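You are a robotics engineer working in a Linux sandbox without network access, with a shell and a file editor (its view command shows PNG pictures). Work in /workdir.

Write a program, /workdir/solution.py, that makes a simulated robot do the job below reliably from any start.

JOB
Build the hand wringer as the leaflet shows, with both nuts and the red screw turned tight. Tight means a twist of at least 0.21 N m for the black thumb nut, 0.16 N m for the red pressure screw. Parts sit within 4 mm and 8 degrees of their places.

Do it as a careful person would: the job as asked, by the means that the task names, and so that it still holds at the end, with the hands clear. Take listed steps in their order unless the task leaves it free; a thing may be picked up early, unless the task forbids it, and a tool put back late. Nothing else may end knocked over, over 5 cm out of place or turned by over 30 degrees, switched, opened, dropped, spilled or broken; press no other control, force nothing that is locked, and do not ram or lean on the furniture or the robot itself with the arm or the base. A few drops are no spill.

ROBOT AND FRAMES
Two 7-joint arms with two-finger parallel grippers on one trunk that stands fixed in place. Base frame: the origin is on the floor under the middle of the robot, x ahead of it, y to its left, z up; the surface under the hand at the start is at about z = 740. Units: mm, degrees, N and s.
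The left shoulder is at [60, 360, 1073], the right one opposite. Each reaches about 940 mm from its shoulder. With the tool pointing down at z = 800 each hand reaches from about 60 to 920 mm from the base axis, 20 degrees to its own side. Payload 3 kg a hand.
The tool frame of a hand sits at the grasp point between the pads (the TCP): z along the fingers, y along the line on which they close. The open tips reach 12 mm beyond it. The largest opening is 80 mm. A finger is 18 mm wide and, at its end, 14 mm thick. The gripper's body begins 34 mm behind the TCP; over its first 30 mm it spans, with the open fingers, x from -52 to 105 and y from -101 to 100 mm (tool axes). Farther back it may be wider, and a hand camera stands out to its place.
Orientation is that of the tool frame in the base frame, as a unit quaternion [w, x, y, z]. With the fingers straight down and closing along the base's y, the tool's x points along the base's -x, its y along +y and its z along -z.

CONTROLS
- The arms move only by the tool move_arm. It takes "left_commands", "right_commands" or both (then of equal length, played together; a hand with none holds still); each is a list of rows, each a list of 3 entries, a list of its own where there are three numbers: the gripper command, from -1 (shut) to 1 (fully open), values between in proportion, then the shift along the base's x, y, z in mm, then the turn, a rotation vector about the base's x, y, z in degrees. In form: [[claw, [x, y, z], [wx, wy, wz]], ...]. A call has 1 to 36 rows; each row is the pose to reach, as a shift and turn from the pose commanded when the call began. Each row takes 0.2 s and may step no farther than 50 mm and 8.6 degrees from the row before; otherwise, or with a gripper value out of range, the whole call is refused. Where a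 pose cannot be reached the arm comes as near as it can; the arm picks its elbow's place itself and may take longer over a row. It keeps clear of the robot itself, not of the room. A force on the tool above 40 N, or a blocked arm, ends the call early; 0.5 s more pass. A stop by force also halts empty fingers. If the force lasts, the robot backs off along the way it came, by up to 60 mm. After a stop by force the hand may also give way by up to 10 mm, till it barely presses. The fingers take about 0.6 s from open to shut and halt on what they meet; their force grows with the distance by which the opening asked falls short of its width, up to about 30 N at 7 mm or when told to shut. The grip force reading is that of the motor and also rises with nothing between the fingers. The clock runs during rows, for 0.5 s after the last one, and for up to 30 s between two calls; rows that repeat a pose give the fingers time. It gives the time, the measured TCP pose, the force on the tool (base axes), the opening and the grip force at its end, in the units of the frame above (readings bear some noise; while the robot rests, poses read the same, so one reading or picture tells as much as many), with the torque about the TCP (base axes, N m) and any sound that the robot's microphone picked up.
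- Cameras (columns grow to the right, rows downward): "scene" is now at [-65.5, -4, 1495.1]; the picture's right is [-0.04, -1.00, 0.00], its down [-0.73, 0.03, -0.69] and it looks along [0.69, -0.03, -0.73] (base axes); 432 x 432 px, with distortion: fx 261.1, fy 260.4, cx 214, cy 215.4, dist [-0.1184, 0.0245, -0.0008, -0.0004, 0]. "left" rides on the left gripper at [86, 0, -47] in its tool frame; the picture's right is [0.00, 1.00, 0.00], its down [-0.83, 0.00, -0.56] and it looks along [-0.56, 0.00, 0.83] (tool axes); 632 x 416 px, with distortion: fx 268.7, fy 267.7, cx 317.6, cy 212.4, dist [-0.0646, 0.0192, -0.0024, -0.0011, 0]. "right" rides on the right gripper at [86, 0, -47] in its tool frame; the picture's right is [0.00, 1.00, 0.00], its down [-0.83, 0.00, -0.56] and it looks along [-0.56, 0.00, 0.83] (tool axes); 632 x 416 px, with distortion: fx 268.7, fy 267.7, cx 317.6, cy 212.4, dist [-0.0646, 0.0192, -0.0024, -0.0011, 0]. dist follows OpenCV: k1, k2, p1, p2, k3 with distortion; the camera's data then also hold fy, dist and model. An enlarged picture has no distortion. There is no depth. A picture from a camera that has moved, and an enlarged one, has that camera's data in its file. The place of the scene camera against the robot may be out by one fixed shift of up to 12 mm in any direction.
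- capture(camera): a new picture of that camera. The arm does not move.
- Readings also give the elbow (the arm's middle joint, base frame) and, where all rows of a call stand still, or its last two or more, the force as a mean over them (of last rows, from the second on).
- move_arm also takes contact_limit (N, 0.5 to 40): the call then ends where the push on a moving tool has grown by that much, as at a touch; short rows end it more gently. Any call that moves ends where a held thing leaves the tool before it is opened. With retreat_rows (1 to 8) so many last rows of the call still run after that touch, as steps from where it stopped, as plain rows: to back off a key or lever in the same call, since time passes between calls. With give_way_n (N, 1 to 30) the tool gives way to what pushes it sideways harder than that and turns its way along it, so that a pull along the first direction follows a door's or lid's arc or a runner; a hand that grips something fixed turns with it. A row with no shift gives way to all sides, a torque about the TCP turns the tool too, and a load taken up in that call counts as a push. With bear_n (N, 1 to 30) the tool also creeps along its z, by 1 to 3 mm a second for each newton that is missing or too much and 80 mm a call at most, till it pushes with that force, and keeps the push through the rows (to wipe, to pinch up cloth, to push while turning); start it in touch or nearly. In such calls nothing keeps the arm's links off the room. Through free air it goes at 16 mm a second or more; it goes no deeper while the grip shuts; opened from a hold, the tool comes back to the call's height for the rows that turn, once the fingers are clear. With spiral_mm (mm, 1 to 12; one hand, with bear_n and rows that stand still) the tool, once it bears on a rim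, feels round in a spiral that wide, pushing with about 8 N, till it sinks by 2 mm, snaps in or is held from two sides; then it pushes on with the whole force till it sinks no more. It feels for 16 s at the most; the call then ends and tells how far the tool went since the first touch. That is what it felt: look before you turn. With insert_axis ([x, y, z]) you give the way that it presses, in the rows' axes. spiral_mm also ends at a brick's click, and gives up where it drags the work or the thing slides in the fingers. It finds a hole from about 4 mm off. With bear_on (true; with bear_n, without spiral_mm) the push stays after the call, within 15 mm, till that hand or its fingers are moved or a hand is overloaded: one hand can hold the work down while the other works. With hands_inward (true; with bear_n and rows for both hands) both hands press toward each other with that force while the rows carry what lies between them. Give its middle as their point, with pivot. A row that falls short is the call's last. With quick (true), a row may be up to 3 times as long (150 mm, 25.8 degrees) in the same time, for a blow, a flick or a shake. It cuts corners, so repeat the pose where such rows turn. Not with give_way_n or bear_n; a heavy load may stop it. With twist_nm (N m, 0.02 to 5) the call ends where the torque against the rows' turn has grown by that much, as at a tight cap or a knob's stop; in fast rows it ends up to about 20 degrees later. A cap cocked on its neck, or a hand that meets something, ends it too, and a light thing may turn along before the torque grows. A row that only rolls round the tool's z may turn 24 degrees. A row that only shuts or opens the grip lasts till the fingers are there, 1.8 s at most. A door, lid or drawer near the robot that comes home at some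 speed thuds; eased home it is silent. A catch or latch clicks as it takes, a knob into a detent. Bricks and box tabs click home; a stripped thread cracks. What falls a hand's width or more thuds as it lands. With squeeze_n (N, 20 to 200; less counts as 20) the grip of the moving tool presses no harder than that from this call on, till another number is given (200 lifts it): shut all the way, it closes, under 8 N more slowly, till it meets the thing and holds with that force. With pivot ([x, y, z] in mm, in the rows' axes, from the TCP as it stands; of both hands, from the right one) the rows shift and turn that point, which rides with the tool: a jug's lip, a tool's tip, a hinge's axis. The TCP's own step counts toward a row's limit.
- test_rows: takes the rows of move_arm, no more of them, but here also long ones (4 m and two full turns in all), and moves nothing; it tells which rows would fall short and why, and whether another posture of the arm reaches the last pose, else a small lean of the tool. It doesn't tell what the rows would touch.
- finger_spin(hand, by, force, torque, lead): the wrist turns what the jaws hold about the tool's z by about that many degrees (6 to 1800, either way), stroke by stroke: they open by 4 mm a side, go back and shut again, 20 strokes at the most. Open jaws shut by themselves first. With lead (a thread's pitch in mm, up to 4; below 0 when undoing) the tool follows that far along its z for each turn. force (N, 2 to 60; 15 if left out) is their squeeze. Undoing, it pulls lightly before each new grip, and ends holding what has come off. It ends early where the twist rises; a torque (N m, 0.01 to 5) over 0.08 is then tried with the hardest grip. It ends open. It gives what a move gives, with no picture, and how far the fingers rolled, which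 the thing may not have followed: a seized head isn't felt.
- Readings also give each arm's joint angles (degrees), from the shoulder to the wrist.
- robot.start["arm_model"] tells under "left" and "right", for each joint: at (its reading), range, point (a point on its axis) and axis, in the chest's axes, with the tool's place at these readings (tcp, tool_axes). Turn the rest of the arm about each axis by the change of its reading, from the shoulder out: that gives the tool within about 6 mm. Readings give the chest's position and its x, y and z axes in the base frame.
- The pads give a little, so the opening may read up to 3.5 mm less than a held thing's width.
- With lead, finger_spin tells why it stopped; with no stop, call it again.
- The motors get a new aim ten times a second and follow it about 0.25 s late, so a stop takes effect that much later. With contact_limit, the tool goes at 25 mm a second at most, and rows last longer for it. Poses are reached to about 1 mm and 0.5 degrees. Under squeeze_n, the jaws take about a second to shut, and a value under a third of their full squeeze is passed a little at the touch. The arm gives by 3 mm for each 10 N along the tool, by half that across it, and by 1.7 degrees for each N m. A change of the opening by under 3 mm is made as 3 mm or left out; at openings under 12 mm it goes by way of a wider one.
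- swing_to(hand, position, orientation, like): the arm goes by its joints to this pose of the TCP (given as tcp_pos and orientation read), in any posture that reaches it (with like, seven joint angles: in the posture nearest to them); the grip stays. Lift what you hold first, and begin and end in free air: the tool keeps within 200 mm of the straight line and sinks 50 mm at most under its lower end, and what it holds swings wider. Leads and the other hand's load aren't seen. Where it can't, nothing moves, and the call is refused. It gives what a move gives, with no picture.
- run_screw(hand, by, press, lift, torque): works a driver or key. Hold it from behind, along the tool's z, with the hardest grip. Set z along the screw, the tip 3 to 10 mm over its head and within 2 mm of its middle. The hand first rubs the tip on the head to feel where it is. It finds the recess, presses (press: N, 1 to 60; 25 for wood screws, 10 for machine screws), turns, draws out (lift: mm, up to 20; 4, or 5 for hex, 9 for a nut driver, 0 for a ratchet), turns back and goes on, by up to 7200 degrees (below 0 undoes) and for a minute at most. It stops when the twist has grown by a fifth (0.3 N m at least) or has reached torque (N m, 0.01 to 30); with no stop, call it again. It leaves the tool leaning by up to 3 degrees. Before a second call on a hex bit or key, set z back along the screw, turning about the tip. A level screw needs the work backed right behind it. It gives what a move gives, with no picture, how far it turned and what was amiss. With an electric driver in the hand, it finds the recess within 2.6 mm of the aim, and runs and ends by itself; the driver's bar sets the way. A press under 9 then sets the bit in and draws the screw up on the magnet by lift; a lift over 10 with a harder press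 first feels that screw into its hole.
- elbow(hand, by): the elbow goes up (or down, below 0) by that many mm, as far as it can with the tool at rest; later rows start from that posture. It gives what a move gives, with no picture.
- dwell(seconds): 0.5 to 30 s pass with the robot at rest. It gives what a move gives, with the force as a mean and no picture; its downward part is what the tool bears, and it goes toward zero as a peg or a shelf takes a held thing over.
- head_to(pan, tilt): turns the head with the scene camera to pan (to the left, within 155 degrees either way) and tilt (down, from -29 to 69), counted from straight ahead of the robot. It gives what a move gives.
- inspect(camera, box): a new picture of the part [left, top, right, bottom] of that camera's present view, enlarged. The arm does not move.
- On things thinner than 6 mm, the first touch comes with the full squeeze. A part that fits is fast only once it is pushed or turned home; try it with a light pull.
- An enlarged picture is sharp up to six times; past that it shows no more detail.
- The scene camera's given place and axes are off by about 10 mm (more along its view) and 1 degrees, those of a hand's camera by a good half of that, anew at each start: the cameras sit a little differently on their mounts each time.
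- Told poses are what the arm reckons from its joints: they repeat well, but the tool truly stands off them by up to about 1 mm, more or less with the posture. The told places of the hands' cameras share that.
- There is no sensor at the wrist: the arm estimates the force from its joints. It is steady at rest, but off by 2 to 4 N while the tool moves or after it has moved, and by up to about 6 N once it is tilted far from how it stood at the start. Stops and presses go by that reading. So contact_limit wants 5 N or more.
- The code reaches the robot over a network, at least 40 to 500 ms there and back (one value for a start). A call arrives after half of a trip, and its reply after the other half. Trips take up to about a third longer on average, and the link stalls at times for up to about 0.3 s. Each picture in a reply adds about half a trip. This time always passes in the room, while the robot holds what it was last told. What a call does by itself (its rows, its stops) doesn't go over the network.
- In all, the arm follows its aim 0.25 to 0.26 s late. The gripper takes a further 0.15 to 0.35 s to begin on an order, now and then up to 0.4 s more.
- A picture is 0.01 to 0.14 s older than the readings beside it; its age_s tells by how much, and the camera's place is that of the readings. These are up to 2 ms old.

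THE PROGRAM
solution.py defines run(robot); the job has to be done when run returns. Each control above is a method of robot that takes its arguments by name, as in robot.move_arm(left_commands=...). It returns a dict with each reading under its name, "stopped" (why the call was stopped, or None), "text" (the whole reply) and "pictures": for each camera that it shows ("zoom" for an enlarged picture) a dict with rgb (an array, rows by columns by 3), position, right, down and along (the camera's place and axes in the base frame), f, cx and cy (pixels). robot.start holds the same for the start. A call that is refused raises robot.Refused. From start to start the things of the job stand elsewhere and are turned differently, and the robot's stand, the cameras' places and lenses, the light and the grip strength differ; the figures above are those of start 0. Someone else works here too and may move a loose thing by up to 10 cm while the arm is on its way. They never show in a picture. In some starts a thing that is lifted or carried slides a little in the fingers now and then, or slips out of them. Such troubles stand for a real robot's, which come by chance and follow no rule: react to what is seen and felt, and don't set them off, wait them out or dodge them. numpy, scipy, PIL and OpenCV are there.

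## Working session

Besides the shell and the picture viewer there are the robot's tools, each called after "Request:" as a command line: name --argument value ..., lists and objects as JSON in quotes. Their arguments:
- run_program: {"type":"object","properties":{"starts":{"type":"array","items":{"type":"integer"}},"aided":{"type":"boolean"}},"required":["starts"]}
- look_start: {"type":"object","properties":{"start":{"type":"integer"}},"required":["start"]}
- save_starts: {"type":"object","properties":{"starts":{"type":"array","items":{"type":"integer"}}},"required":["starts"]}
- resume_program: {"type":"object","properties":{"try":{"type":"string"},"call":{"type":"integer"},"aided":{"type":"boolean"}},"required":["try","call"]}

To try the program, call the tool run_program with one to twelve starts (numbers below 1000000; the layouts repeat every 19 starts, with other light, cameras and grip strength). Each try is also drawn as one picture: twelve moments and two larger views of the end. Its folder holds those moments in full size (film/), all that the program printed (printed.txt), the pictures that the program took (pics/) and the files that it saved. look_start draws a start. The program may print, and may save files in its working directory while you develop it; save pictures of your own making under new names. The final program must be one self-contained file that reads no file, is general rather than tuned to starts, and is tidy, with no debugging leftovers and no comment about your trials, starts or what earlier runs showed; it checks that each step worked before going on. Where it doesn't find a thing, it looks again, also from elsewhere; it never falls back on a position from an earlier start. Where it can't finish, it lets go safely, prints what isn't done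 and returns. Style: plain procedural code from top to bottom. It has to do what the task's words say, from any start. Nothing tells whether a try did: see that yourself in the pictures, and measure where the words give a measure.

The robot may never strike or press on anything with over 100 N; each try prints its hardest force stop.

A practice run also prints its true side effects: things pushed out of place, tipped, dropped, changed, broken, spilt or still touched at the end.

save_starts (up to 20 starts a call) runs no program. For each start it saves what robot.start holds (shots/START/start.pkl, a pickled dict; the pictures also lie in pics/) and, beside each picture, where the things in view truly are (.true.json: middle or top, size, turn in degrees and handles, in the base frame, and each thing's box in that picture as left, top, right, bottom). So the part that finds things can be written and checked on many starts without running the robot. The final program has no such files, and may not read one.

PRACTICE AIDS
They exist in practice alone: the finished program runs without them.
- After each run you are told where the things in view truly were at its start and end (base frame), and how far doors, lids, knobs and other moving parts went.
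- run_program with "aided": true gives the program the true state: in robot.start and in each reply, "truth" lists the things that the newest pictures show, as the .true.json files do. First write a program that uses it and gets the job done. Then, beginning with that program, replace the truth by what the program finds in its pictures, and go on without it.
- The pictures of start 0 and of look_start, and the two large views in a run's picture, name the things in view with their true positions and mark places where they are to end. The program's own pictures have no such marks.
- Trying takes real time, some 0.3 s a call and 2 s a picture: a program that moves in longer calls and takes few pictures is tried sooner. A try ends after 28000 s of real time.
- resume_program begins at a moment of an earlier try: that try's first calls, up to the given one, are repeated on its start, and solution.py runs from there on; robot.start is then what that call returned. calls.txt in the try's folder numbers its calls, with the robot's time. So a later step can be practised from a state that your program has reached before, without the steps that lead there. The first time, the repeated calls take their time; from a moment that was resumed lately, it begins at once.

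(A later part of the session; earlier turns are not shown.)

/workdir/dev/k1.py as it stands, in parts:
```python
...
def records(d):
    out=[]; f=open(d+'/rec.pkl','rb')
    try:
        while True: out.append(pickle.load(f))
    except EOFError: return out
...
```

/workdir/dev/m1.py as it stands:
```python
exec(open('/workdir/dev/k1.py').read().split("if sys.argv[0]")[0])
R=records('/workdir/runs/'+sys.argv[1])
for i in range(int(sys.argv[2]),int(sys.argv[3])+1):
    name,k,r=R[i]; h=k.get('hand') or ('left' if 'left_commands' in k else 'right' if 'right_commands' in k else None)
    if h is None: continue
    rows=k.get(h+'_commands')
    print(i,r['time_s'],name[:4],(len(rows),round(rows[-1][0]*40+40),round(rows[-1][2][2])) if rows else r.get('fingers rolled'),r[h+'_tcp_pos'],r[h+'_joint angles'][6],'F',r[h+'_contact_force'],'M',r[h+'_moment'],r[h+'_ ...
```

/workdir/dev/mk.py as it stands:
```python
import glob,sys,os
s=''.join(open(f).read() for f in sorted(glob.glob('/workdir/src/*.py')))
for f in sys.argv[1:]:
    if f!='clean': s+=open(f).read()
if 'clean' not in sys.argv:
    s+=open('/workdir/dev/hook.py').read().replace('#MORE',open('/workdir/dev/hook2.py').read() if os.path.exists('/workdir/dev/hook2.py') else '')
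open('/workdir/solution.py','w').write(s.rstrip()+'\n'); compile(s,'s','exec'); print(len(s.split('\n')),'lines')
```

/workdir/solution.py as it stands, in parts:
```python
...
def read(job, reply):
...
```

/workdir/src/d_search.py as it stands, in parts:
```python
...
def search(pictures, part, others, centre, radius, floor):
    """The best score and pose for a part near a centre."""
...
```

```bash
cd /workdir && dev/F 030_start300 | cut -c1-170 | grep -v measure | head -30; python3 dev/mk.py && python3 -c "import ast;ast.parse(open('solution.py').read())"; awk 'length>120{print FILENAME":"FNR}' src/*.py
```

```text
1093.0 #7 look thumb nut True [27.5 -208. 0.5 -0. -0. -91.6] 0.65 1.7
1093.0 #7 plan thumb nut right 16.5 w 27.5 59.5 pick [32.7 -211.2 18.1 13.8 48.7 -29.6] put [-22.3 -120.9 235.1 -39. 39. 83.7] 3.6
1093.0 #7 plan thumb nut right 18.2 w 27.5 59.5 pick [32.7 -211.2 18.1 13.8 48.7 -29.6] put [-106.6 -281.9 20.1 9.9 37.1 -28.8] 3.8
1123.7 #13 grasp True 26.6 [27.7 -207.9 0.5 -0. -0. -91.9] 0.91
1145.5 #23 put down
1153.5 #28 look thumb nut True [-107.3 -281.7 0.7 -0. 0. -27.] 0.72 1.7
1153.5 #28 plan thumb nut right 2.0 w 27.5 41.5 pick [-106.5 -281.5 15.1 -1.6 9.9 17.9] put [-23. -127.4 231.9 13.1 3.5 -149.5] 3.7
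1171.6 #33 grasp True 27.2 [-107.5 -281.5 0.6 -0. 0. -27.4] 0.6
1190.5 #46 move_arm right [492.6, -127.9, 984.6] F [-1.4, -3.1, 1.6] o 27.2 r4 touch
1197.1 #57 move_arm right [492.3, -126.8, 985.0] F [-0.5, -0.8, 0.3] o 27.2 r4 touch
1203.9 #68 move_arm right [492.3, -127.5, 983.9] F [-0.5, -2.3, -1.7] o 27.2 r4 touch
1210.2 #78 move_arm right [491.9, -128.4, 980.7] F [-1.4, -5.4, -0.4] o 27.2 r4 touch
1210.2 #80 insert True 27.2
1224.1 #89 look thumb nut True [-22. -127.4 218.2 -0. -0. -149.2] 0.77 1.9
1235.5 #93 grasp True 26.8 [-23.1 -128.4 218.2 -0. -0. -149.3] 0.68
1277.8 #94 finger_spin right [493.0, -127.8, 983.1] F [-1.5, -0.7, -2.7] o 41.6 720.0 
1297.0 #108 borne -0.01 0.26 -137.1 982.7
1339.8 #109 finger_spin right [492.8, -128.1, 980.9] F [-0.5, 0.6, -2.0] o 41.6 720.0 
1359.4 #123 borne -0.03 0.14 -137.8 980.9
1410.5 #124 finger_spin right [492.4, -128.1, 978.8] F [-1.7, -3.1, 1.3] o 41.6 671.0 the twist at the wrist rose to the torque asked for
1424.4 #135 borne 0.33 0.16 -137.9 978.4
1427.8 #137 tighten True
1436.4 #143 look thumb nut True [-22.2 -127.6 211.9 -0. -0. -147.5] 0.68 2.9
1436.4 #143 DONE thumb nut [0.6 0.]
1449.4 #150 look crank roller True [1.4 -0.4 77.1 -0.4 -8.1 0.2] 0.84 2.0
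1449.4 #150 plan crank roller right 19.4 w 17.6 31.6 pick [10.7 -198.2 29. 32. -13.8 84.5] put [3.5 -198.2 28.3 37.8 -7.5 81.8] 0.4
1462.3 #155 grasp True 17.9 [-0.5 -2.1 77.8 -0.4 -8.1 0.6] 0.5
1484.3 #166 look crank roller True [1.2 -0.5 78. -0.3 -0.8 -0.1] 0.84 2.2
1484.3 #166 crank -0.8 frame [515.49 0.18 -0.1]
1491.8 #169 end cpu 33.756946137
1761 lines
```

Request:
run_program --starts '[312,313,314,315,316,317,318,319,320,321,322,323]'

```text
start 312: the program ran to its end; ended at 1679 s after 758 calls; force stops 0; side effects: none; picture: runs/031_start312/film.png
truly, at the start (base frame, mm): drip gutter middle [425.0, -335.0, 761.0], turned 0.0 degrees; crank roller middle [344.0, 78.0, 765.0], turned -90.0 degrees; plain roller middle [425.0, 326.0, 770.0], turned 0.0 degrees; bearing block middle [614.0, 530.0, 764.0], turned 88.0 degrees; red spring middle [600.0, 380.0, 761.0], turned -90.0 degrees; apron board middle [420.0, 415.0, 759.0], turned 0.0 degrees; bearing block middle [600.0, 440.0, 764.0], turned -90.0 degrees; red spring middle [600.0, 325.0, 761.0], turned -90.0 degrees; apron board middle [420.0, 497.0, 759.0], turned 0.0 degrees; black pressure beam middle [425.0, -160.0, 761.0], turned 0.0 degrees; green top bar middle [425.0, -242.0, 766.0], turned 0.0 degrees; black thumb nut middle [600.0, -180.0, 756.0], turned -90.0 degrees; black thumb nut middle [600.0, -240.0, 756.0], turned -90.0 degrees; red pressure screw middle [587.0, -388.0, 769.0], turned -65.0 degrees; wringer frame middle [515.0, 100.0, 860.0], turned -90.0 degrees; wringer leaflet middle [783.0, -207.0, 873.0], turned -80.0 degrees
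truly, at the end (base frame, mm): drip gutter middle [515.0, 100.0, 772.0], turned 90.0 degrees; crank roller middle [514.0, 63.0, 805.0], turned -90.0 degrees; plain roller middle [514.0, 99.0, 869.0], turned 90.0 degrees; bearing block middle [515.0, 228.0, 889.0], turned -90.0 degrees; red spring middle [517.0, 228.0, 906.0], turned 53.0 degrees; apron board middle [453.0, 100.0, 838.0], turned -90.0 degrees; bearing block middle [515.0, -27.0, 889.0], turned -90.0 degrees; red spring middle [515.0, -27.0, 906.0], turned -146.0 degrees; apron board middle [577.0, 100.0, 838.0], turned -90.0 degrees; black pressure beam middle [515.0, 100.0, 925.0], turned 90.0 degrees; green top bar middle [514.0, 100.0, 956.0], turned 90.0 degrees; black thumb nut middle [537.0, 228.0, 968.0], turned -20.0 degrees; black thumb nut middle [492.0, -28.0, 968.0], turned -34.0 degrees; red pressure screw middle [514.0, 100.0, 964.0], turned -5.0 degrees; screw holder middle [595.0, -330.0, 769.0], turned -90.0 degrees
The wringer is built.

start 313: the program ran to its end; ended at 1889 s after 892 calls; force stops 0; side effects: none; picture: runs/031_start313/film.png
truly, at the start (base frame, mm): drip gutter middle [475.0, -385.0, 761.0], turned 0.0 degrees; crank roller middle [394.0, 28.0, 765.0], turned -90.0 degrees; plain roller middle [475.0, 276.0, 770.0], turned 0.0 degrees; bearing block middle [650.0, 450.0, 764.0], turned -90.0 degrees; red spring middle [623.0, 536.0, 750.0], turned -4.0 degrees; apron board middle [470.0, 365.0, 759.0], turned 0.0 degrees; bearing block middle [650.0, 390.0, 764.0], turned -90.0 degrees; red spring middle [650.0, 275.0, 761.0], turned -90.0 degrees; apron board middle [470.0, 447.0, 759.0], turned 0.0 degrees; black pressure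 beam middle [475.0, -210.0, 761.0], turned 0.0 degrees; green top bar middle [475.0, -292.0, 766.0], turned 0.0 degrees; black thumb nut middle [659.0, -156.0, 756.0], turned 89.0 degrees; black thumb nut middle [650.0, -290.0, 756.0], turned -90.0 degrees; red pressure screw middle [645.0, -380.0, 784.0], turned -90.0 degrees; wringer frame middle [565.0, 50.0, 860.0], turned -90.0 degrees; blue work board middle [500.0, 30.0, 747.0], turned -90.0 degrees
truly, at the end (base frame, mm): drip gutter middle [565.0, 51.0, 772.0], turned 90.0 degrees; crank roller middle [566.0, 13.0, 805.0], turned -90.0 degrees; plain roller middle [564.0, 50.0, 869.0], turned 90.0 degrees; bearing block middle [566.0, -78.0, 890.0], turned -90.0 degrees; red spring middle [567.0, 178.0, 906.0], turned -93.0 degrees; apron board middle [502.0, 50.0, 838.0], turned -90.0 degrees; bearing block middle [566.0, 178.0, 890.0], turned 90.0 degrees; red spring middle [565.0, -78.0, 907.0], turned -108.0 degrees; apron board middle [626.0, 49.0, 838.0], turned -90.0 degrees; black pressure beam middle [565.0, 49.0, 925.0], turned 90.0 degrees; green top bar middle [564.0, 49.0, 956.0], turned 90.0 degrees; black thumb nut middle [587.0, 178.0, 968.0], turned -117.0 degrees; black thumb nut middle [543.0, -78.0, 968.0], turned 140.0 degrees; red pressure screw middle [564.0, 49.0, 964.0], turned 50.0 degrees; screw holder middle [645.0, -380.0, 769.0], turned -90.0 degrees
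The wringer is built.

start 314: the program ran to its end; ended at 1715 s after 813 calls; force stops 0; side effects: none; picture: runs/031_start314/film.png
truly, at the start (base frame, mm): drip gutter middle [475.0, -485.0, 761.0], turned 0.0 degrees; crank roller middle [394.0, -72.0, 765.0], turned -90.0 degrees; plain roller middle [475.0, 176.0, 770.0], turned 0.0 degrees; bearing block middle [653.0, 376.0, 764.0], turned -77.0 degrees; red spring middle [650.0, 230.0, 761.0], turned -90.0 degrees; apron board middle [470.0, 265.0, 759.0], turned 0.0 degrees; bearing block middle [650.0, 290.0, 764.0], turned -90.0 degrees; red spring middle [650.0, 175.0, 761.0], turned -90.0 degrees; apron board middle [470.0, 347.0, 759.0], turned 0.0 degrees; black pressure beam middle [422.0, -307.0, 761.0], turned 174.0 degrees; green top bar middle [475.0, -392.0, 766.0], turned 0.0 degrees; black thumb nut middle [657.0, -392.0, 756.0], turned -34.0 degrees; black thumb nut middle [655.0, -283.0, 756.0], turned 93.0 degrees; red pressure screw middle [645.0, -480.0, 784.0], turned -90.0 degrees; wringer frame middle [565.0, -50.0, 860.0], turned -90.0 degrees; blue work board middle [500.0, -70.0, 747.0], turned -90.0 degrees
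truly, at the end (base frame, mm): drip gutter middle [565.0, -50.0, 772.0], turned 90.0 degrees; crank roller middle [566.0, -87.0, 805.0], turned -90.0 degrees; plain roller middle [564.0, -49.0, 869.0], turned 90.0 degrees; bearing block middle [566.0, 78.0, 890.0], turned 90.0 degrees; red spring middle [567.0, 78.0, 906.0], turned 106.0 degrees; apron board middle [626.0, -50.0, 838.0], turned -90.0 degrees; bearing block middle [565.0, -178.0, 890.0], turned -90.0 degrees; red spring middle [566.0, -178.0, 907.0], turned 57.0 degrees; apron board middle [502.0, -50.0, 838.0], turned -90.0 degrees; black pressure beam middle [565.0, -49.0, 925.0], turned -90.0 degrees; green top bar middle [564.0, -50.0, 956.0], turned 90.0 degrees; black thumb nut middle [542.0, -178.0, 968.0], turned 21.0 degrees; black thumb nut middle [587.0, 78.0, 968.0], turned -32.0 degrees; red pressure screw middle [564.0, -50.0, 964.0], turned -7.0 degrees; screw holder middle [645.0, -480.0, 769.0], turned -90.0 degrees
The wringer is built.

start 315: the program ran to its end; ended at 1818 s after 795 calls; force stops 0; side effects: none; picture: runs/031_start315/film.png
truly, at the start (base frame, mm): drip gutter middle [475.0, -385.0, 761.0], turned 0.0 degrees; crank roller middle [394.0, 28.0, 765.0], turned -90.0 degrees; plain roller middle [475.0, 276.0, 770.0], turned 0.0 degrees; bearing block middle [679.0, 467.0, 764.0], turned -112.0 degrees; red spring middle [650.0, 330.0, 761.0], turned -90.0 degrees; apron board middle [470.0, 365.0, 759.0], turned 0.0 degrees; bearing block middle [650.0, 390.0, 764.0], turned -90.0 degrees; red spring middle [650.0, 275.0, 761.0], turned -90.0 degrees; apron board middle [470.0, 447.0, 759.0], turned 0.0 degrees; black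 pressure beam middle [475.0, -210.0, 761.0], turned 0.0 degrees; green top bar middle [475.0, -292.0, 766.0], turned 0.0 degrees; black thumb nut middle [653.0, -269.0, 756.0], turned -91.0 degrees; black thumb nut middle [649.0, -315.0, 756.0], turned 174.0 degrees; red pressure screw middle [621.0, -351.0, 769.0], turned 22.0 degrees; wringer frame middle [565.0, 50.0, 860.0], turned -90.0 degrees; screw holder middle [645.0, -380.0, 769.0], turned -90.0 degrees
truly, at the end (base frame, mm): drip gutter middle [565.0, 50.0, 772.0], turned 90.0 degrees; crank roller middle [565.0, 12.0, 805.0], turned -90.0 degrees; plain roller middle [564.0, 50.0, 869.0], turned 90.0 degrees; bearing block middle [565.0, 178.0, 889.0], turned 90.0 degrees; red spring middle [565.0, -78.0, 906.0], turned -89.0 degrees; apron board middle [626.0, 50.0, 838.0], turned -90.0 degrees; bearing block middle [565.0, -77.0, 889.0], turned -90.0 degrees; red spring middle [566.0, 178.0, 906.0], turned 61.0 degrees; apron board middle [503.0, 49.0, 838.0], turned -90.0 degrees; black pressure beam middle [565.0, 50.0, 925.0], turned 90.0 degrees; green top bar middle [565.0, 50.0, 956.0], turned 90.0 degrees; black thumb nut middle [543.0, -78.0, 968.0], turned -37.0 degrees; black thumb nut middle [587.0, 178.0, 968.0], turned -129.0 degrees; red pressure screw middle [565.0, 50.0, 964.0], turned -4.0 degrees; screw holder middle [645.0, -380.0, 769.0], turned -90.0 degrees
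The wringer is built.

start 316: the program ran to its end; ended at 2008 s after 793 calls; force stops 0; side effects: none; picture: runs/031_start316/film.png
truly, at the start (base frame, mm): drip gutter middle [425.0, -485.0, 761.0], turned 0.0 degrees; crank roller middle [344.0, -72.0, 765.0], turned -90.0 degrees; plain roller middle [425.0, 176.0, 770.0], turned 0.0 degrees; bearing block middle [600.0, 350.0, 764.0], turned -90.0 degrees; red spring middle [600.0, 230.0, 761.0], turned -90.0 degrees; apron board middle [420.0, 265.0, 759.0], turned 0.0 degrees; bearing block middle [600.0, 290.0, 764.0], turned -90.0 degrees; red spring middle [600.0, 175.0, 761.0], turned -90.0 degrees; apron board middle [420.0, 347.0, 759.0], turned 0.0 degrees; black pressure beam middle [425.0, -310.0, 761.0], turned 0.0 degrees; green top bar middle [425.0, -392.0, 766.0], turned 0.0 degrees; black thumb nut middle [603.0, -275.0, 756.0], turned -9.0 degrees; black thumb nut middle [607.0, -418.0, 756.0], turned 175.0 degrees; red pressure screw middle [595.0, -480.0, 784.0], turned -90.0 degrees; wringer frame middle [515.0, -50.0, 860.0], turned -90.0 degrees; wringer leaflet middle [768.0, -352.0, 873.0], turned -94.0 degrees
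truly, at the end (base frame, mm): drip gutter middle [515.0, -49.0, 772.0], turned 90.0 degrees; crank roller middle [516.0, -88.0, 805.0], turned -90.0 degrees; plain roller middle [514.0, -49.0, 869.0], turned 90.0 degrees; bearing block middle [516.0, 78.0, 889.0], turned 90.0 degrees; red spring middle [516.0, -178.0, 906.0], turned -72.0 degrees; apron board middle [577.0, -51.0, 838.0], turned -90.0 degrees; bearing block middle [516.0, -178.0, 889.0], turned -90.0 degrees; red spring middle [517.0, 78.0, 906.0], turned -120.0 degrees; apron board middle [452.0, -50.0, 838.0], turned -90.0 degrees; black pressure beam middle [515.0, -50.0, 925.0], turned 90.0 degrees; green top bar middle [515.0, -51.0, 956.0], turned 90.0 degrees; black thumb nut middle [537.0, 78.0, 968.0], turned 137.0 degrees; black thumb nut middle [493.0, -178.0, 968.0], turned -135.0 degrees; red pressure screw middle [515.0, -51.0, 964.0], turned 7.0 degrees; screw holder middle [595.0, -480.0, 769.0], turned -90.0 degrees
The wringer is built.

start 317: the program ran to its end; ended at 1846 s after 804 calls; force stops 1, the hardest at 40 N; side effects: none; picture: runs/031_start317/film.png
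truly, at the start (base frame, mm): drip gutter middle [425.0, -485.0, 761.0], turned 0.0 degrees; crank roller middle [344.0, -72.0, 765.0], turned -90.0 degrees; plain roller middle [425.0, 176.0, 770.0], turned 0.0 degrees; bearing block middle [600.0, 350.0, 764.0], turned -90.0 degrees; red spring middle [600.0, 230.0, 761.0], turned -90.0 degrees; apron board middle [420.0, 265.0, 759.0], turned 0.0 degrees; bearing block middle [600.0, 290.0, 764.0], turned -90.0 degrees; red spring middle [600.0, 175.0, 761.0], turned -90.0 degrees; apron board middle [420.0, 347.0, 759.0], turned 0.0 degrees; black pressure beam middle [425.0, -310.0, 761.0], turned 0.0 degrees; green top bar middle [425.0, -392.0, 766.0], turned 0.0 degrees; black thumb nut middle [607.0, -261.0, 756.0], turned -63.0 degrees; black thumb nut middle [600.0, -390.0, 756.0], turned -90.0 degrees; red pressure screw middle [595.0, -480.0, 784.0], turned -90.0 degrees; wringer leaflet middle [761.0, -422.0, 873.0], turned -91.0 degrees; screw holder middle [595.0, -480.0, 769.0], turned -90.0 degrees
truly, at the end (base frame, mm): drip gutter middle [515.0, -50.0, 772.0], turned 90.0 degrees; crank roller middle [515.0, -87.0, 805.0], turned -90.0 degrees; plain roller middle [516.0, -49.0, 869.0], turned 90.0 degrees; bearing block middle [515.0, 78.0, 889.0], turned 90.0 degrees; red spring middle [513.0, -178.0, 906.0], turned -57.0 degrees; apron board middle [453.0, -49.0, 838.0], turned -90.0 degrees; bearing block middle [514.0, -178.0, 889.0], turned -90.0 degrees; red spring middle [514.0, 78.0, 906.0], turned -117.0 degrees; apron board middle [576.0, -49.0, 838.0], turned -90.0 degrees; black pressure beam middle [515.0, -49.0, 925.0], turned 90.0 degrees; green top bar middle [516.0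, -50.0, 956.0], turned 90.0 degrees; black thumb nut middle [492.0, -178.0, 968.0], turned 133.0 degrees; black thumb nut middle [538.0, 78.0, 968.0], turned -18.0 degrees; red pressure screw middle [516.0, -50.0, 964.0], turned -1.0 degrees; screw holder middle [595.0, -480.0, 769.0], turned -90.0 degrees
The wringer is built.

start 318: the program ran to its end; ended at 1873 s after 763 calls; force stops 0; side effects: none; picture: runs/031_start318/film.png
truly, at the start (base frame, mm): drip gutter middle [525.0, -435.0, 761.0], turned 0.0 degrees; crank roller middle [444.0, -22.0, 765.0], turned -90.0 degrees; plain roller middle [525.0, 226.0, 770.0], turned 0.0 degrees; bearing block middle [751.0, 443.0, 758.0], turned 169.0 degrees; red spring middle [690.0, 419.0, 761.0], turned 163.0 degrees; apron board middle [520.0, 315.0, 759.0], turned 0.0 degrees; bearing block middle [700.0, 340.0, 764.0], turned -90.0 degrees; red spring middle [700.0, 225.0, 761.0], turned -90.0 degrees; apron board middle [520.0, 397.0, 759.0], turned 0.0 degrees; black pressure beam middle [480.0, -254.0, 761.0], turned -178.0 degrees; green top bar middle [525.0, -342.0, 766.0], turned 0.0 degrees; black thumb nut middle [700.0, -280.0, 756.0], turned -90.0 degrees; black thumb nut middle [700.0, -340.0, 756.0], turned -90.0 degrees; red pressure screw middle [670.0, -539.0, 753.0], turned -8.0 degrees; wringer frame middle [615.0, 0.0, 860.0], turned -90.0 degrees; screw holder middle [695.0, -430.0, 769.0], turned -90.0 degrees
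truly, at the end (base frame, mm): drip gutter middle [615.0, 1.0, 772.0], turned 90.0 degrees; crank roller middle [615.0, -38.0, 805.0], turned -90.0 degrees; plain roller middle [616.0, 0.0, 869.0], turned 90.0 degrees; bearing block middle [615.0, 128.0, 889.0], turned 90.0 degrees; red spring middle [615.0, 128.0, 906.0], turned -13.0 degrees; apron board middle [552.0, 0.0, 838.0], turned -90.0 degrees; bearing block middle [615.0, -128.0, 889.0], turned -90.0 degrees; red spring middle [614.0, -128.0, 906.0], turned -115.0 degrees; apron board middle [677.0, 0.0, 838.0], turned -90.0 degrees; black pressure beam middle [616.0, 1.0, 925.0], turned -90.0 degrees; green top bar middle [615.0, 0.0, 956.0], turned 90.0 degrees; black thumb nut middle [637.0, 128.0, 968.0], turned 136.0 degrees; black thumb nut middle [592.0, -128.0, 968.0], turned -46.0 degrees; red pressure screw middle [615.0, 0.0, 964.0], turned 136.0 degrees; screw holder middle [695.0, -430.0, 769.0], turned -90.0 degrees
The wringer is built.

start 319: the program ran to its end; ended at 1783 s after 850 calls; force stops 0; side effects: none; picture: runs/031_start319/film.png
truly, at the start (base frame, mm): drip gutter middle [425.0, -435.0, 761.0], turned 0.0 degrees; crank roller middle [344.0, -22.0, 765.0], turned -90.0 degrees; plain roller middle [425.0, 226.0, 770.0], turned 0.0 degrees; bearing block middle [600.0, 400.0, 764.0], turned -90.0 degrees; red spring middle [600.0, 280.0, 761.0], turned -90.0 degrees; apron board middle [420.0, 315.0, 759.0], turned 0.0 degrees; bearing block middle [600.0, 340.0, 764.0], turned -90.0 degrees; red spring middle [600.0, 225.0, 761.0], turned -90.0 degrees; apron board middle [420.0, 397.0, 759.0], turned 0.0 degrees; black pressure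 beam middle [403.0, -270.0, 761.0], turned 180.0 degrees; green top bar middle [425.0, -342.0, 766.0], turned 0.0 degrees; black thumb nut middle [543.0, -208.0, 756.0], turned 131.0 degrees; black thumb nut middle [600.0, -340.0, 756.0], turned -90.0 degrees; red pressure screw middle [581.0, -482.0, 775.0], turned 4.0 degrees; wringer frame middle [515.0, 0.0, 860.0], turned -90.0 degrees; screw holder middle [595.0, -430.0, 769.0], turned -90.0 degrees
truly, at the end (base frame, mm): drip gutter middle [515.0, 0.0, 772.0], turned 90.0 degrees; crank roller middle [515.0, -39.0, 805.0], turned -90.0 degrees; plain roller middle [516.0, -1.0, 869.0], turned 90.0 degrees; bearing block middle [515.0, 128.0, 890.0], turned 90.0 degrees; red spring middle [516.0, 128.0, 907.0], turned 104.0 degrees; apron board middle [454.0, 0.0, 838.0], turned -90.0 degrees; bearing block middle [516.0, -128.0, 889.0], turned -90.0 degrees; red spring middle [515.0, -128.0, 906.0], turned 36.0 degrees; apron board middle [577.0, 1.0, 838.0], turned -90.0 degrees; black pressure beam middle [514.0, 0.0, 925.0], turned -90.0 degrees; green top bar middle [515.0, 0.0, 956.0], turned 90.0 degrees; black thumb nut middle [493.0, -128.0, 968.0], turned -68.0 degrees; black thumb nut middle [537.0, 128.0, 968.0], turned -47.0 degrees; red pressure screw middle [515.0, 0.0, 964.0], turned 112.0 degrees; screw holder middle [596.0, -429.0, 769.0], turned -90.0 degrees
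The wringer is built.

start 320: the program ran to its end; ended at 1896 s after 725 calls; force stops 0; side effects: none; picture: runs/031_start320/film.png
truly, at the start (base frame, mm): drip gutter middle [425.0, -435.0, 761.0], turned 0.0 degrees; crank roller middle [344.0, -22.0, 765.0], turned -90.0 degrees; plain roller middle [425.0, 226.0, 770.0], turned 0.0 degrees; bearing block middle [600.0, 400.0, 764.0], turned -90.0 degrees; red spring middle [600.0, 280.0, 761.0], turned -90.0 degrees; apron board middle [420.0, 315.0, 759.0], turned 0.0 degrees; bearing block middle [600.0, 340.0, 764.0], turned -90.0 degrees; red spring middle [600.0, 225.0, 761.0], turned -90.0 degrees; apron board middle [420.0, 397.0, 759.0], turned 0.0 degrees; black pressure beam middle [425.0, -260.0, 761.0], turned 0.0 degrees; green top bar middle [425.0, -342.0, 766.0], turned 0.0 degrees; black thumb nut middle [599.0, -291.0, 756.0], turned -105.0 degrees; black thumb nut middle [600.0, -340.0, 756.0], turned -90.0 degrees; red pressure screw middle [582.0, -461.0, 769.0], turned 83.0 degrees; wringer frame middle [515.0, 0.0, 860.0], turned -90.0 degrees; screw holder middle [595.0, -430.0, 769.0], turned -90.0 degrees
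truly, at the end (base frame, mm): drip gutter middle [515.0, 0.0, 772.0], turned 90.0 degrees; crank roller middle [516.0, -38.0, 805.0], turned -90.0 degrees; plain roller middle [516.0, 0.0, 869.0], turned 90.0 degrees; bearing block middle [515.0, 128.0, 890.0], turned 90.0 degrees; red spring middle [514.0, 128.0, 906.0], turned 99.0 degrees; apron board middle [453.0, 1.0, 838.0], turned -90.0 degrees; bearing block middle [515.0, -127.0, 890.0], turned -90.0 degrees; red spring middle [515.0, -127.0, 907.0], turned 37.0 degrees; apron board middle [576.0, 1.0, 838.0], turned -90.0 degrees; black pressure beam middle [514.0, 0.0, 925.0], turned 90.0 degrees; green top bar middle [515.0, 0.0, 956.0], turned 90.0 degrees; black thumb nut middle [537.0, 128.0, 968.0], turned -78.0 degrees; black thumb nut middle [492.0, -128.0, 968.0], turned -56.0 degrees; red pressure screw middle [515.0, 0.0, 964.0], turned 63.0 degrees; screw holder middle [595.0, -430.0, 769.0], turned -90.0 degrees
The wringer is built.

start 321: the program ran to its end; ended at 1967 s after 840 calls; force stops 0; side effects: none; picture: runs/031_start321/film.png
truly, at the start (base frame, mm): drip gutter middle [575.0, -385.0, 761.0], turned 0.0 degrees; crank roller middle [494.0, 28.0, 765.0], turned -90.0 degrees; plain roller middle [575.0, 276.0, 770.0], turned 0.0 degrees; bearing block middle [750.0, 450.0, 764.0], turned -90.0 degrees; red spring middle [750.0, 330.0, 761.0], turned -90.0 degrees; apron board middle [570.0, 365.0, 759.0], turned 0.0 degrees; bearing block middle [750.0, 390.0, 764.0], turned -90.0 degrees; red spring middle [750.0, 275.0, 761.0], turned -90.0 degrees; apron board middle [570.0, 447.0, 759.0], turned 0.0 degrees; black pressure beam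 middle [575.0, -210.0, 761.0], turned 0.0 degrees; green top bar middle [575.0, -292.0, 766.0], turned 0.0 degrees; black thumb nut middle [764.0, -187.0, 756.0], turned -96.0 degrees; black thumb nut middle [751.0, -242.0, 756.0], turned -55.0 degrees; red pressure screw middle [745.0, -380.0, 784.0], turned -90.0 degrees; wringer frame middle [665.0, 50.0, 860.0], turned -90.0 degrees; blue work board middle [600.0, 30.0, 747.0], turned -90.0 degrees
truly, at the end (base frame, mm): drip gutter middle [665.0, 50.0, 772.0], turned 90.0 degrees; crank roller middle [665.0, 12.0, 805.0], turned -90.0 degrees; plain roller middle [664.0, 50.0, 869.0], turned 90.0 degrees; bearing block middle [664.0, 178.0, 889.0], turned 90.0 degrees; red spring middle [665.0, -78.0, 906.0], turned -91.0 degrees; apron board middle [603.0, 50.0, 838.0], turned -90.0 degrees; bearing block middle [665.0, -78.0, 889.0], turned -90.0 degrees; red spring middle [665.0, 179.0, 906.0], turned 70.0 degrees; apron board middle [727.0, 50.0, 838.0], turned -90.0 degrees; black pressure beam middle [664.0, 50.0, 925.0], turned 90.0 degrees; green top bar middle [664.0, 50.0, 956.0], turned 90.0 degrees; black thumb nut middle [687.0, 178.0, 968.0], turned 2.0 degrees; black thumb nut middle [642.0, -78.0, 968.0], turned 79.0 degrees; red pressure screw middle [664.0, 50.0, 964.0], turned -8.0 degrees
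The wringer is built.

start 322: the program ran to its end; ended at 1769 s after 835 calls; force stops 0; side effects: none; picture: runs/031_start322/film.png
truly, at the start (base frame, mm): drip gutter middle [475.0, -385.0, 761.0], turned 0.0 degrees; crank roller middle [394.0, 28.0, 765.0], turned -90.0 degrees; plain roller middle [475.0, 276.0, 770.0], turned 0.0 degrees; bearing block middle [671.0, 468.0, 764.0], turned 43.0 degrees; red spring middle [650.0, 330.0, 761.0], turned -90.0 degrees; apron board middle [470.0, 365.0, 759.0], turned 0.0 degrees; bearing block middle [650.0, 390.0, 764.0], turned -90.0 degrees; red spring middle [650.0, 275.0, 761.0], turned -90.0 degrees; apron board middle [470.0, 447.0, 759.0], turned 0.0 degrees; black pressure beam middle [409.0, -214.0, 761.0], turned 177.0 degrees; green top bar middle [475.0, -292.0, 766.0], turned 0.0 degrees; black thumb nut middle [650.0, -230.0, 756.0], turned -90.0 degrees; black thumb nut middle [648.0, -181.0, 756.0], turned -28.0 degrees; red pressure screw middle [639.0, -424.0, 773.0], turned 90.0 degrees; wringer frame middle [565.0, 50.0, 860.0], turned -90.0 degrees; blue work board middle [500.0, 30.0, 747.0], turned -90.0 degrees
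truly, at the end (base frame, mm): drip gutter middle [564.0, 51.0, 772.0], turned 90.0 degrees; crank roller middle [566.0, 12.0, 805.0], turned -90.0 degrees; plain roller middle [566.0, 52.0, 869.0], turned 90.0 degrees; bearing block middle [566.0, 178.0, 890.0], turned -90.0 degrees; red spring middle [565.0, -77.0, 906.0], turned -81.0 degrees; apron board middle [504.0, 50.0, 838.0], turned -90.0 degrees; bearing block middle [565.0, -78.0, 889.0], turned -90.0 degrees; red spring middle [566.0, 178.0, 907.0], turned 64.0 degrees; apron board middle [627.0, 49.0, 838.0], turned -90.0 degrees; black pressure beam middle [564.0, 50.0, 925.0], turned -90.0 degrees; green top bar middle [564.0, 49.0, 956.0], turned 90.0 degrees; black thumb nut middle [587.0, 178.0, 968.0], turned 113.0 degrees; black thumb nut middle [542.0, -78.0, 968.0], turned 176.0 degrees; red pressure screw middle [564.0, 49.0, 964.0], turned -11.0 degrees; screw holder middle [645.0, -378.0, 769.0], turned -90.0 degrees
The wringer is built.

start 323: the program ran to its end; ended at 1715 s after 799 calls; force stops 0; side effects: none; picture: runs/031_start323/film.png
truly, at the start (base frame, mm): drip gutter middle [425.0, -435.0, 761.0], turned 0.0 degrees; crank roller middle [344.0, -22.0, 765.0], turned -90.0 degrees; plain roller middle [425.0, 226.0, 770.0], turned 0.0 degrees; bearing block middle [602.0, 416.0, 764.0], turned 47.0 degrees; red spring middle [600.0, 280.0, 761.0], turned -90.0 degrees; apron board middle [420.0, 315.0, 759.0], turned 0.0 degrees; bearing block middle [600.0, 340.0, 764.0], turned -90.0 degrees; red spring middle [600.0, 225.0, 761.0], turned -90.0 degrees; apron board middle [420.0, 397.0, 759.0], turned 0.0 degrees; black pressure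 beam middle [425.0, -260.0, 761.0], turned 0.0 degrees; green top bar middle [425.0, -342.0, 766.0], turned 0.0 degrees; black thumb nut middle [602.0, -244.0, 756.0], turned 22.0 degrees; black thumb nut middle [600.0, -340.0, 756.0], turned -90.0 degrees; red pressure screw middle [595.0, -430.0, 784.0], turned -90.0 degrees; screw holder middle [595.0, -430.0, 769.0], turned -90.0 degrees; wringer frame middle [515.0, 0.0, 860.0], turned -90.0 degrees
truly, at the end (base frame, mm): drip gutter middle [515.0, 1.0, 772.0], turned 90.0 degrees; crank roller middle [516.0, -38.0, 805.0], turned -90.0 degrees; plain roller middle [514.0, 0.0, 869.0], turned 90.0 degrees; bearing block middle [515.0, 128.0, 889.0], turned -90.0 degrees; red spring middle [515.0, -128.0, 906.0], turned -86.0 degrees; apron board middle [577.0, 0.0, 838.0], turned -90.0 degrees; bearing block middle [515.0, -128.0, 889.0], turned -90.0 degrees; red spring middle [515.0, 128.0, 906.0], turned -144.0 degrees; apron board middle [453.0, 0.0, 838.0], turned -90.0 degrees; black pressure beam middle [516.0, 0.0, 925.0], turned 90.0 degrees; green top bar middle [515.0, 0.0, 956.0], turned 90.0 degrees; black thumb nut middle [538.0, 128.0, 968.0], turned -84.0 degrees; black thumb nut middle [492.0, -128.0, 968.0], turned 58.0 degrees; red pressure screw middle [515.0, 0.0, 964.0], turned -14.0 degrees; screw holder middle [595.0, -430.0, 769.0], turned -90.0 degrees
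The wringer is built.
```

```bash
cd /workdir; cp -r src /tmp/src_031; cp -r src dev/src_031; dev/S 031; dev/F 031_start317 | grep -B4 -A3 "passed its limit" | cut -c1-200; cat > dev/q8.py <<'E'
exec(open('/workdir/dev/k1.py').read().split("if sys.argv[0]")[0])
import re,collections
for d in sorted(glob.glob('/workdir/runs/%s_start*'%sys.argv[1])):
    R=records(d); out=[]
    for i,(n,k,r) in enumerate(R):
        t=r.get('text','') if isinstance(r,dict) else str(r)
        for l in t.split('\n'):
            if re.search('sound|thud|click|crack|heard',l,re.I): out.append((i,l[:60]))
    print(d[-3:],out[:8])
E
python3 dev/q8.py 031
```

```text
312: GF gu|ro|c1.7 bo|bo|ro|bl|bl|N PD sp|sp|be|ba|T3:0.28 nu|T3:0.36 nu|c4.3 N PD T2:0.28 sc| t1679
313: TF IF PD SW LF gu|ro|c12.0 bo|bo|ro|bl|bl|N PD sp|N PD sp|be|ba|T7:0.49 nu|T3:0.34 nu|g c0.5 T2:0.29 sc| t1888
314: gu|SLIP TF IF ro|c0.8 bo|bo|ro|bl|bl|sp|sp|be|ba|T3:0.41 nu|T3:0.33 nu|g c0.2 T2:0.25 sc| t1715
315: gu|ro|c-11.1 bo|bo|ro|bl|bl|sp|N PD sp|be|ba|T3:0.51 nu|T3:0.49 nu|g c-0.1 N PD T2:0.79 sc| t1817
316: gu|ro|c-2.3 bo|bo|ro|bl|bl|sp|MF sp|be|ba|T3:0.44 nu|T3:0.35 nu|g g c0.4 T2:0.29 sc| t2007
317: gu|SLIP TF IF ro|c0.1 bo|bo|ro|bl|bl|sp|sp|be|ba|T3:0.43 nu|T3:0.45 nu|g c-0.9 T2:0.57 sc| t1845
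318: gu|ro|c-11.1 bo|bo|ro|bl|bl|N PD sp|sp|be|ba|T3:0.49 nu|T3:0.29 nu|g c0.6 T2:0.71 sc| t1873
319: gu|ro|c-11.6 bo|bo|ro|bl|bl|sp|sp|be|ba|T3:0.39 nu|PD T3:0.34 nu|g g g c-1.2 N PD T2:0.32 sc| t1782
320: gu|ro|c-10.8 bo|bo|ro|bl|bl|sp|sp|be|ba|T3:0.41 nu|T3:0.4 nu|g c-0.8 N PD T2:0.27 sc| t1895
321: GF LF GF gu|ro|c-11.7 bo|bo|ro|bl|bl|sp|N PD sp|be|ba|IF PD T3:0.37 nu|T3:0.27 nu|g c0.1 T2:0.26 sc| t1966
322: gu|ro|c-12.0 bo|bo|ro|bl|bl|sp|N PD sp|be|ba|T3:0.39 nu|T3:0.29 nu|g c-1.8 N PD T3:0.23 sc| t1769
323: gu|ro|c-3.1 bo|bo|ro|bl|GF LF bl|sp|sp|be|ba|T3:0.42 nu|T3:0.58 nu|g g c-2.5 T2:0.27 sc| t1715
 311.4 #133 on frame False
 372.4 #149 look crank roller True [-299.5 42.2 11.5 -7.5 -77.4 -10.6] 0.52 7.2
 372.4 #149 on table True
 372.4 #149 plan crank roller left 3.5 w 42 56 pick [-299.2 42.1 14.5 -4. 6.2 -101.8] put [0.2 0. 80.8 -3.1 3.1 -90.] 0.3
 392.0 #155 move_arm left [216.7, -7.3, 763.3] F [-1.7, 1.5, 0.4] o 41.6 r1 force on the tool passed its limit at 40 N (the readings are from after the stop)
 392.0 #155 grasp True 41.6 [-298.8 42.4 11.5 -7.3 -77.4 -10.4] 0.4
 401.1 #160 measure True [2. -0.2 243.4 0.3 -78.2 -0.] in [4.6 0.5 3. -64. 63.1 -72.6] 0.26 1.4
 405.0 #163 measure True [0. -0.7 213.5 0.2 -77.7 -0.1] in [3.6 0.6 3.4 -63.6 62.8 -72.7] 0.56 1.6
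312 []
313 []
314 [(103, 'heard: thud')]
315 []
316 []
317 []
318 []
319 []
320 []
321 []
322 []
323 []
```

```bash
cd /workdir; dev/F 031_start315 | tail -9 | cut -c1-170; python3 dev/m1.py 031_start315 772 786; dev/F 031_start313 | cut -c1-200 | sed -n 4,24p;  dev/F 031_start313 | grep -A22 -m1 finger_spin | cut -c1-170
```

```text
1660.7 #757 grasp True 38.9 [-1.2 -0.3 190.5 0.2 -0. 176.2] 0.87
1704.6 #758 finger_spin right [565.4, 49.8, 998.5] F [-0.1, 0.7, -0.1] o 59.9 720.0 
1727.5 #772 borne 0.04 -0.04 -128.0 996.7
1780.7 #773 finger_spin right [565.2, 49.6, 992.8] F [-0.8, 1.2, 0.4] o 59.0 675.0 the twist at the wrist rose to the torque asked for
1794.0 #782 borne 0.79 -0.05 -126.9 994.4
1797.6 #784 tighten True
1809.2 #791 look pressure screw True [1.1 0.7 182.6 0.2 -0. 175.8] 0.92 2.0
1809.2 #791 DONE pressure screw [1.4 0.1]
1817.9 #795 end cpu 266.427558003
772 1727.5 move (5, 53, 32) [564.0, 51.4, 996.7] -128.0 F [-1.2, 1.6, -1.9] M [0.04, -0.23, -0.04] 52.9 0.1
773 1780.7 fing 675.0 [565.2, 49.6, 992.8] -50.2 F [-0.8, 1.2, 0.4] M [0.09, -0.15, -0.06] 59.0 0.0
774 1782.1 move (1, 53, 0) [565.2, 49.6, 992.8] -50.2 F [-0.7, 1.6, 0.3] M [0.05, -0.14, -0.06] 53.1 0.0
775 1785.0 move (11, 53, 81) [565.1, 49.7, 994.1] -127.0 F [-0.7, 2.4, -0.4] M [-0.1, -0.27, 0.06] 53.1 0.1
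776 1786.8 move (1, 0, 0) [565.0, 49.7, 994.2] -126.9 F [-0.5, 1.9, -0.9] M [-0.05, -0.25, 0.06] 38.3 34.4
777 1788.0 move (2, 0, -4) [565.0, 49.7, 994.1] -123.6 F [0.3, 0.3, -1.0] M [0.08, -0.12, 0.31] 38.3 34.4
778 1789.1 move (2, 0, -4) [565.0, 49.7, 994.1] -119.6 F [-0.9, 1.3, -0.9] M [-0.08, -0.14, 0.29] 38.3 34.1
779 1790.2 move (2, 0, -4) [565.0, 49.7, 994.1] -116.2 F [-0.3, 1.8, -1.3] M [-0.01, -0.12, 0.27] 38.3 34.8
780 1791.4 move (2, 0, -4) [564.9, 49.8, 994.1] -113.0 F [-0.3, 1.6, -1.0] M [-0.15, -0.2, 0.67] 38.5 34.9
781 1792.7 move (1, 53, 0) [564.8, 49.9, 994.1] -111.6 F [-1.0, 1.5, -1.0] M [-0.05, -0.17, -0.12] 52.6 0.0
782 1794.0 move (3, 53, 16) [565.1, 49.6, 994.4] -126.9 F [-0.5, 0.8, -1.5] M [-0.03, -0.04, -0.05] 52.6 0.1
783 1795.5 move (1, 55, 0) [565.0, 49.6, 994.3] -126.8 F [-0.6, 0.8, -1.6] M [-0.03, -0.08, -0.04] 55.4 0.1
784 1797.6 move (7, 55, 0) [564.5, 49.8, 1049.9] -128.3 F [-1.3, 1.2, -1.2] M [0.09, -0.17, -0.19] 55.4 0.1
786 1800.3 move (4, 80, 4) [579.5, 48.6, 1081.1] -131.5 F [-0.8, 0.4, -0.9] M [0.2, -0.15, -0.23] 79.9 0.1
 62.2 #35 calibrated [564.52 49.13 747.77 -0.15 0.1 -0.06] (array([0.68, 4.21, -3.94, -0.46, -0.09, 0.06]), array([0.92, 1. , 1.13])) (array([-3.68, 2.18, -0.43, -0.47, 0.09, -0.56]), array([0.97, 1. 
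 69.5 #40 leaflet True [189.1 -335. -9. 0. -0. -2.]
 69.5 #40 stock 125.2 [('drip gutt', [-91.0, -433.0, 1.0]), ('crank rol', [-150.0, 15.0, 22.0]), ('apron boa', [-95.0, 314.0, 7.0]), ('apron boa', [-95.0, 396.0, 7.0]), ('plain rol', [-90.0, 224.0, 21
 106.7 #46 scene [10.94 14.65 -9.35 1.02 1.59 -0.11] 0.3
 115.0 #51 look drip gutter True [-89.6 -435. -1.5 1.2 -1.2 90.] 0.73 2.0
 115.0 #51 plan drip gutter right 2.0 w 56 70 pick [-89.6 -435.7 22.5 1.5 0. -0.] put [0. -0. 35.2 0. -0. 90.] 0.2
 130.6 #57 grasp True 55.6 [-90.6 -438.6 -1.5 1.2 -1.2 90.2] 0.48
 145.1 #61 move_arm right [563.9, 48.7, 900.7] F [-1.6, 2.5, 0.2] o 55.6 r10 touch
 145.1 #61 TRAVEL FAILED right [564.58 49.22 829.97 127.08 -127.22 0.06] [563.9 48.7 900.7 126.97 -126.61 0.9]
 145.1 #61 insert False 55.6
 154.2 #66 measure True [-106.4 -433.2 51.8 -30.1 33.2 -84.1] in [2.2 1.9 23. 31.2 -32. 84.8] 0.24 1.3
 161.7 #70 measure True [-89.9 -433.8 44.1 1.1 1.3 -90.] in [3.7 2.3 22.4 31.2 -32. 84.8] 0.38 1.0
 166.6 #71 move_arm right [476.3, -390.1, 773.5] F [0.3, -1.5, 2.2] o 55.6 r14 touch
 169.6 #73 put down
 180.1 #76 swing_to right [6.1, -14.4, -2.3, 118.3, -0.4, 76.3, 3.8] 
 193.3 #83 look drip gutter False [-90.9 -435.3 2.1 -0.9 2.3 -90.1] 0.1 3.5
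 231.4 #102 stock 6.7 [('drip gutt', [-148.0, -437.0, 1.0]), ('crank rol', [-150.0, 16.0, 21.0]), ('apron boa', [-95.0, 315.0, 7.0]), ('apron boa', [-95.0, 397.0, 6.0]), ('plain rol', [-90.0, 226.0, 2
 250.6 #108 look drip gutter True [-147.6 -437.6 -0.8 0.1 0. -91.5] 0.94 1.0
 250.6 #108 plan drip gutter right 6.2 w 56 70 pick [-147.6 -437.6 23.2 0.2 12. -1.5] put [0. -0. 35.2 -9.4 9.4 89.6] 0.2
 259.5 #112 grasp True 55.6 [-147.4 -438. -0.9 0.1 0. -91.3] 0.85
 277.1 #119 measure True [-0.7 0.9 57.4 -0.2 0.2 0.1] in [0.2 -0.5 24.5 -9.6 9.3 89.7] 0.9 0.3
1218.0 #655 finger_spin left [587.1, 177.9, 980.6] F [-0.1, -1.5, 0.0] o 41.7 720.0 
1233.8 #665 borne 0.21 0.07 50.3 979.8
1248.2 #677 borne 0.12 -0.03 49.7 981.2
1290.9 #678 finger_spin left [586.9, 178.0, 979.3] F [0.8, -0.1, 1.5] o 42.3 720.0 
1309.8 #692 borne -0.09 -0.07 48.8 978.5
1361.2 #693 finger_spin left [587.4, 177.7, 977.2] F [-1.1, -0.7, -2.2] o 42.8 645.0 the twist at the wrist rose to the torque asked for
1370.1 #700 borne 0.22 -0.07 48.5 976.9
1375.9 #706 borne 0.21 -0.19 48.4 977.0
1382.0 #712 borne 0.21 -0.09 48.1 976.3
1389.0 #719 borne 0.49 0.02 49.2 977.3
1392.2 #721 tighten True
1399.5 #726 look thumb nut True [22.9 127.8 211.4 -0.1 -0.2 151.4] 0.67 2.4
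1399.5 #726 DONE thumb nut [1. 0.2]
1416.2 #736 look thumb nut True [84.8 -340.4 0.1 0.2 0. -90.6] 0.74 2.0
1416.2 #736 plan thumb nut right 1.1 w 27.5 41.5 pick [84.8 -340.4 14.6 0.2 -0. -60.6] put [-22.3 -127. 232. 0. 0. 180.] 2.1
1429.6 #742 grasp True 27.1 [85.1 -340.2 0.1 0.2 0. -90.6] 0.68
1441.7 #747 measure True [-23. -125.6 255.4 -3.3 0.5 -179.7] in [0.2 1.3 16.1 0.5 2.4 0.1] 0.66 0.9
1444.8 #750 measure True [-22.9 -127.4 226.8 0.1 0.4 -179.7] in [-0.2 1. 16.2 0.6 2.5 0.2] 0.67 0.2
1446.0 #753 measure True [-21.8 -126.4 226.5 0. -0.4 -179.7] in [-0.1 1.2 16.3 0.6 2.4 0.1] 0.66 0.2
1447.2 #756 measure True [-22.3 -127.3 226.9 -0.4 0.2 -179.8] in [0.1 1.4 16.2 0.6 2.3 0.1] 0.68 0.2
1449.5 #757 move_arm right [541.9, -78.5, 981.4] F [-0.8, -0.6, 0.2] o 27.1 r4 touch
1449.5 #759 measure True [-22.4 -128. 217. -0.3 0.2 -179.7] in [0.7 0.2 16.2 0.5 2.4 0.1] 0.68 0.2
1449.5 #759 insert True 27.1
```

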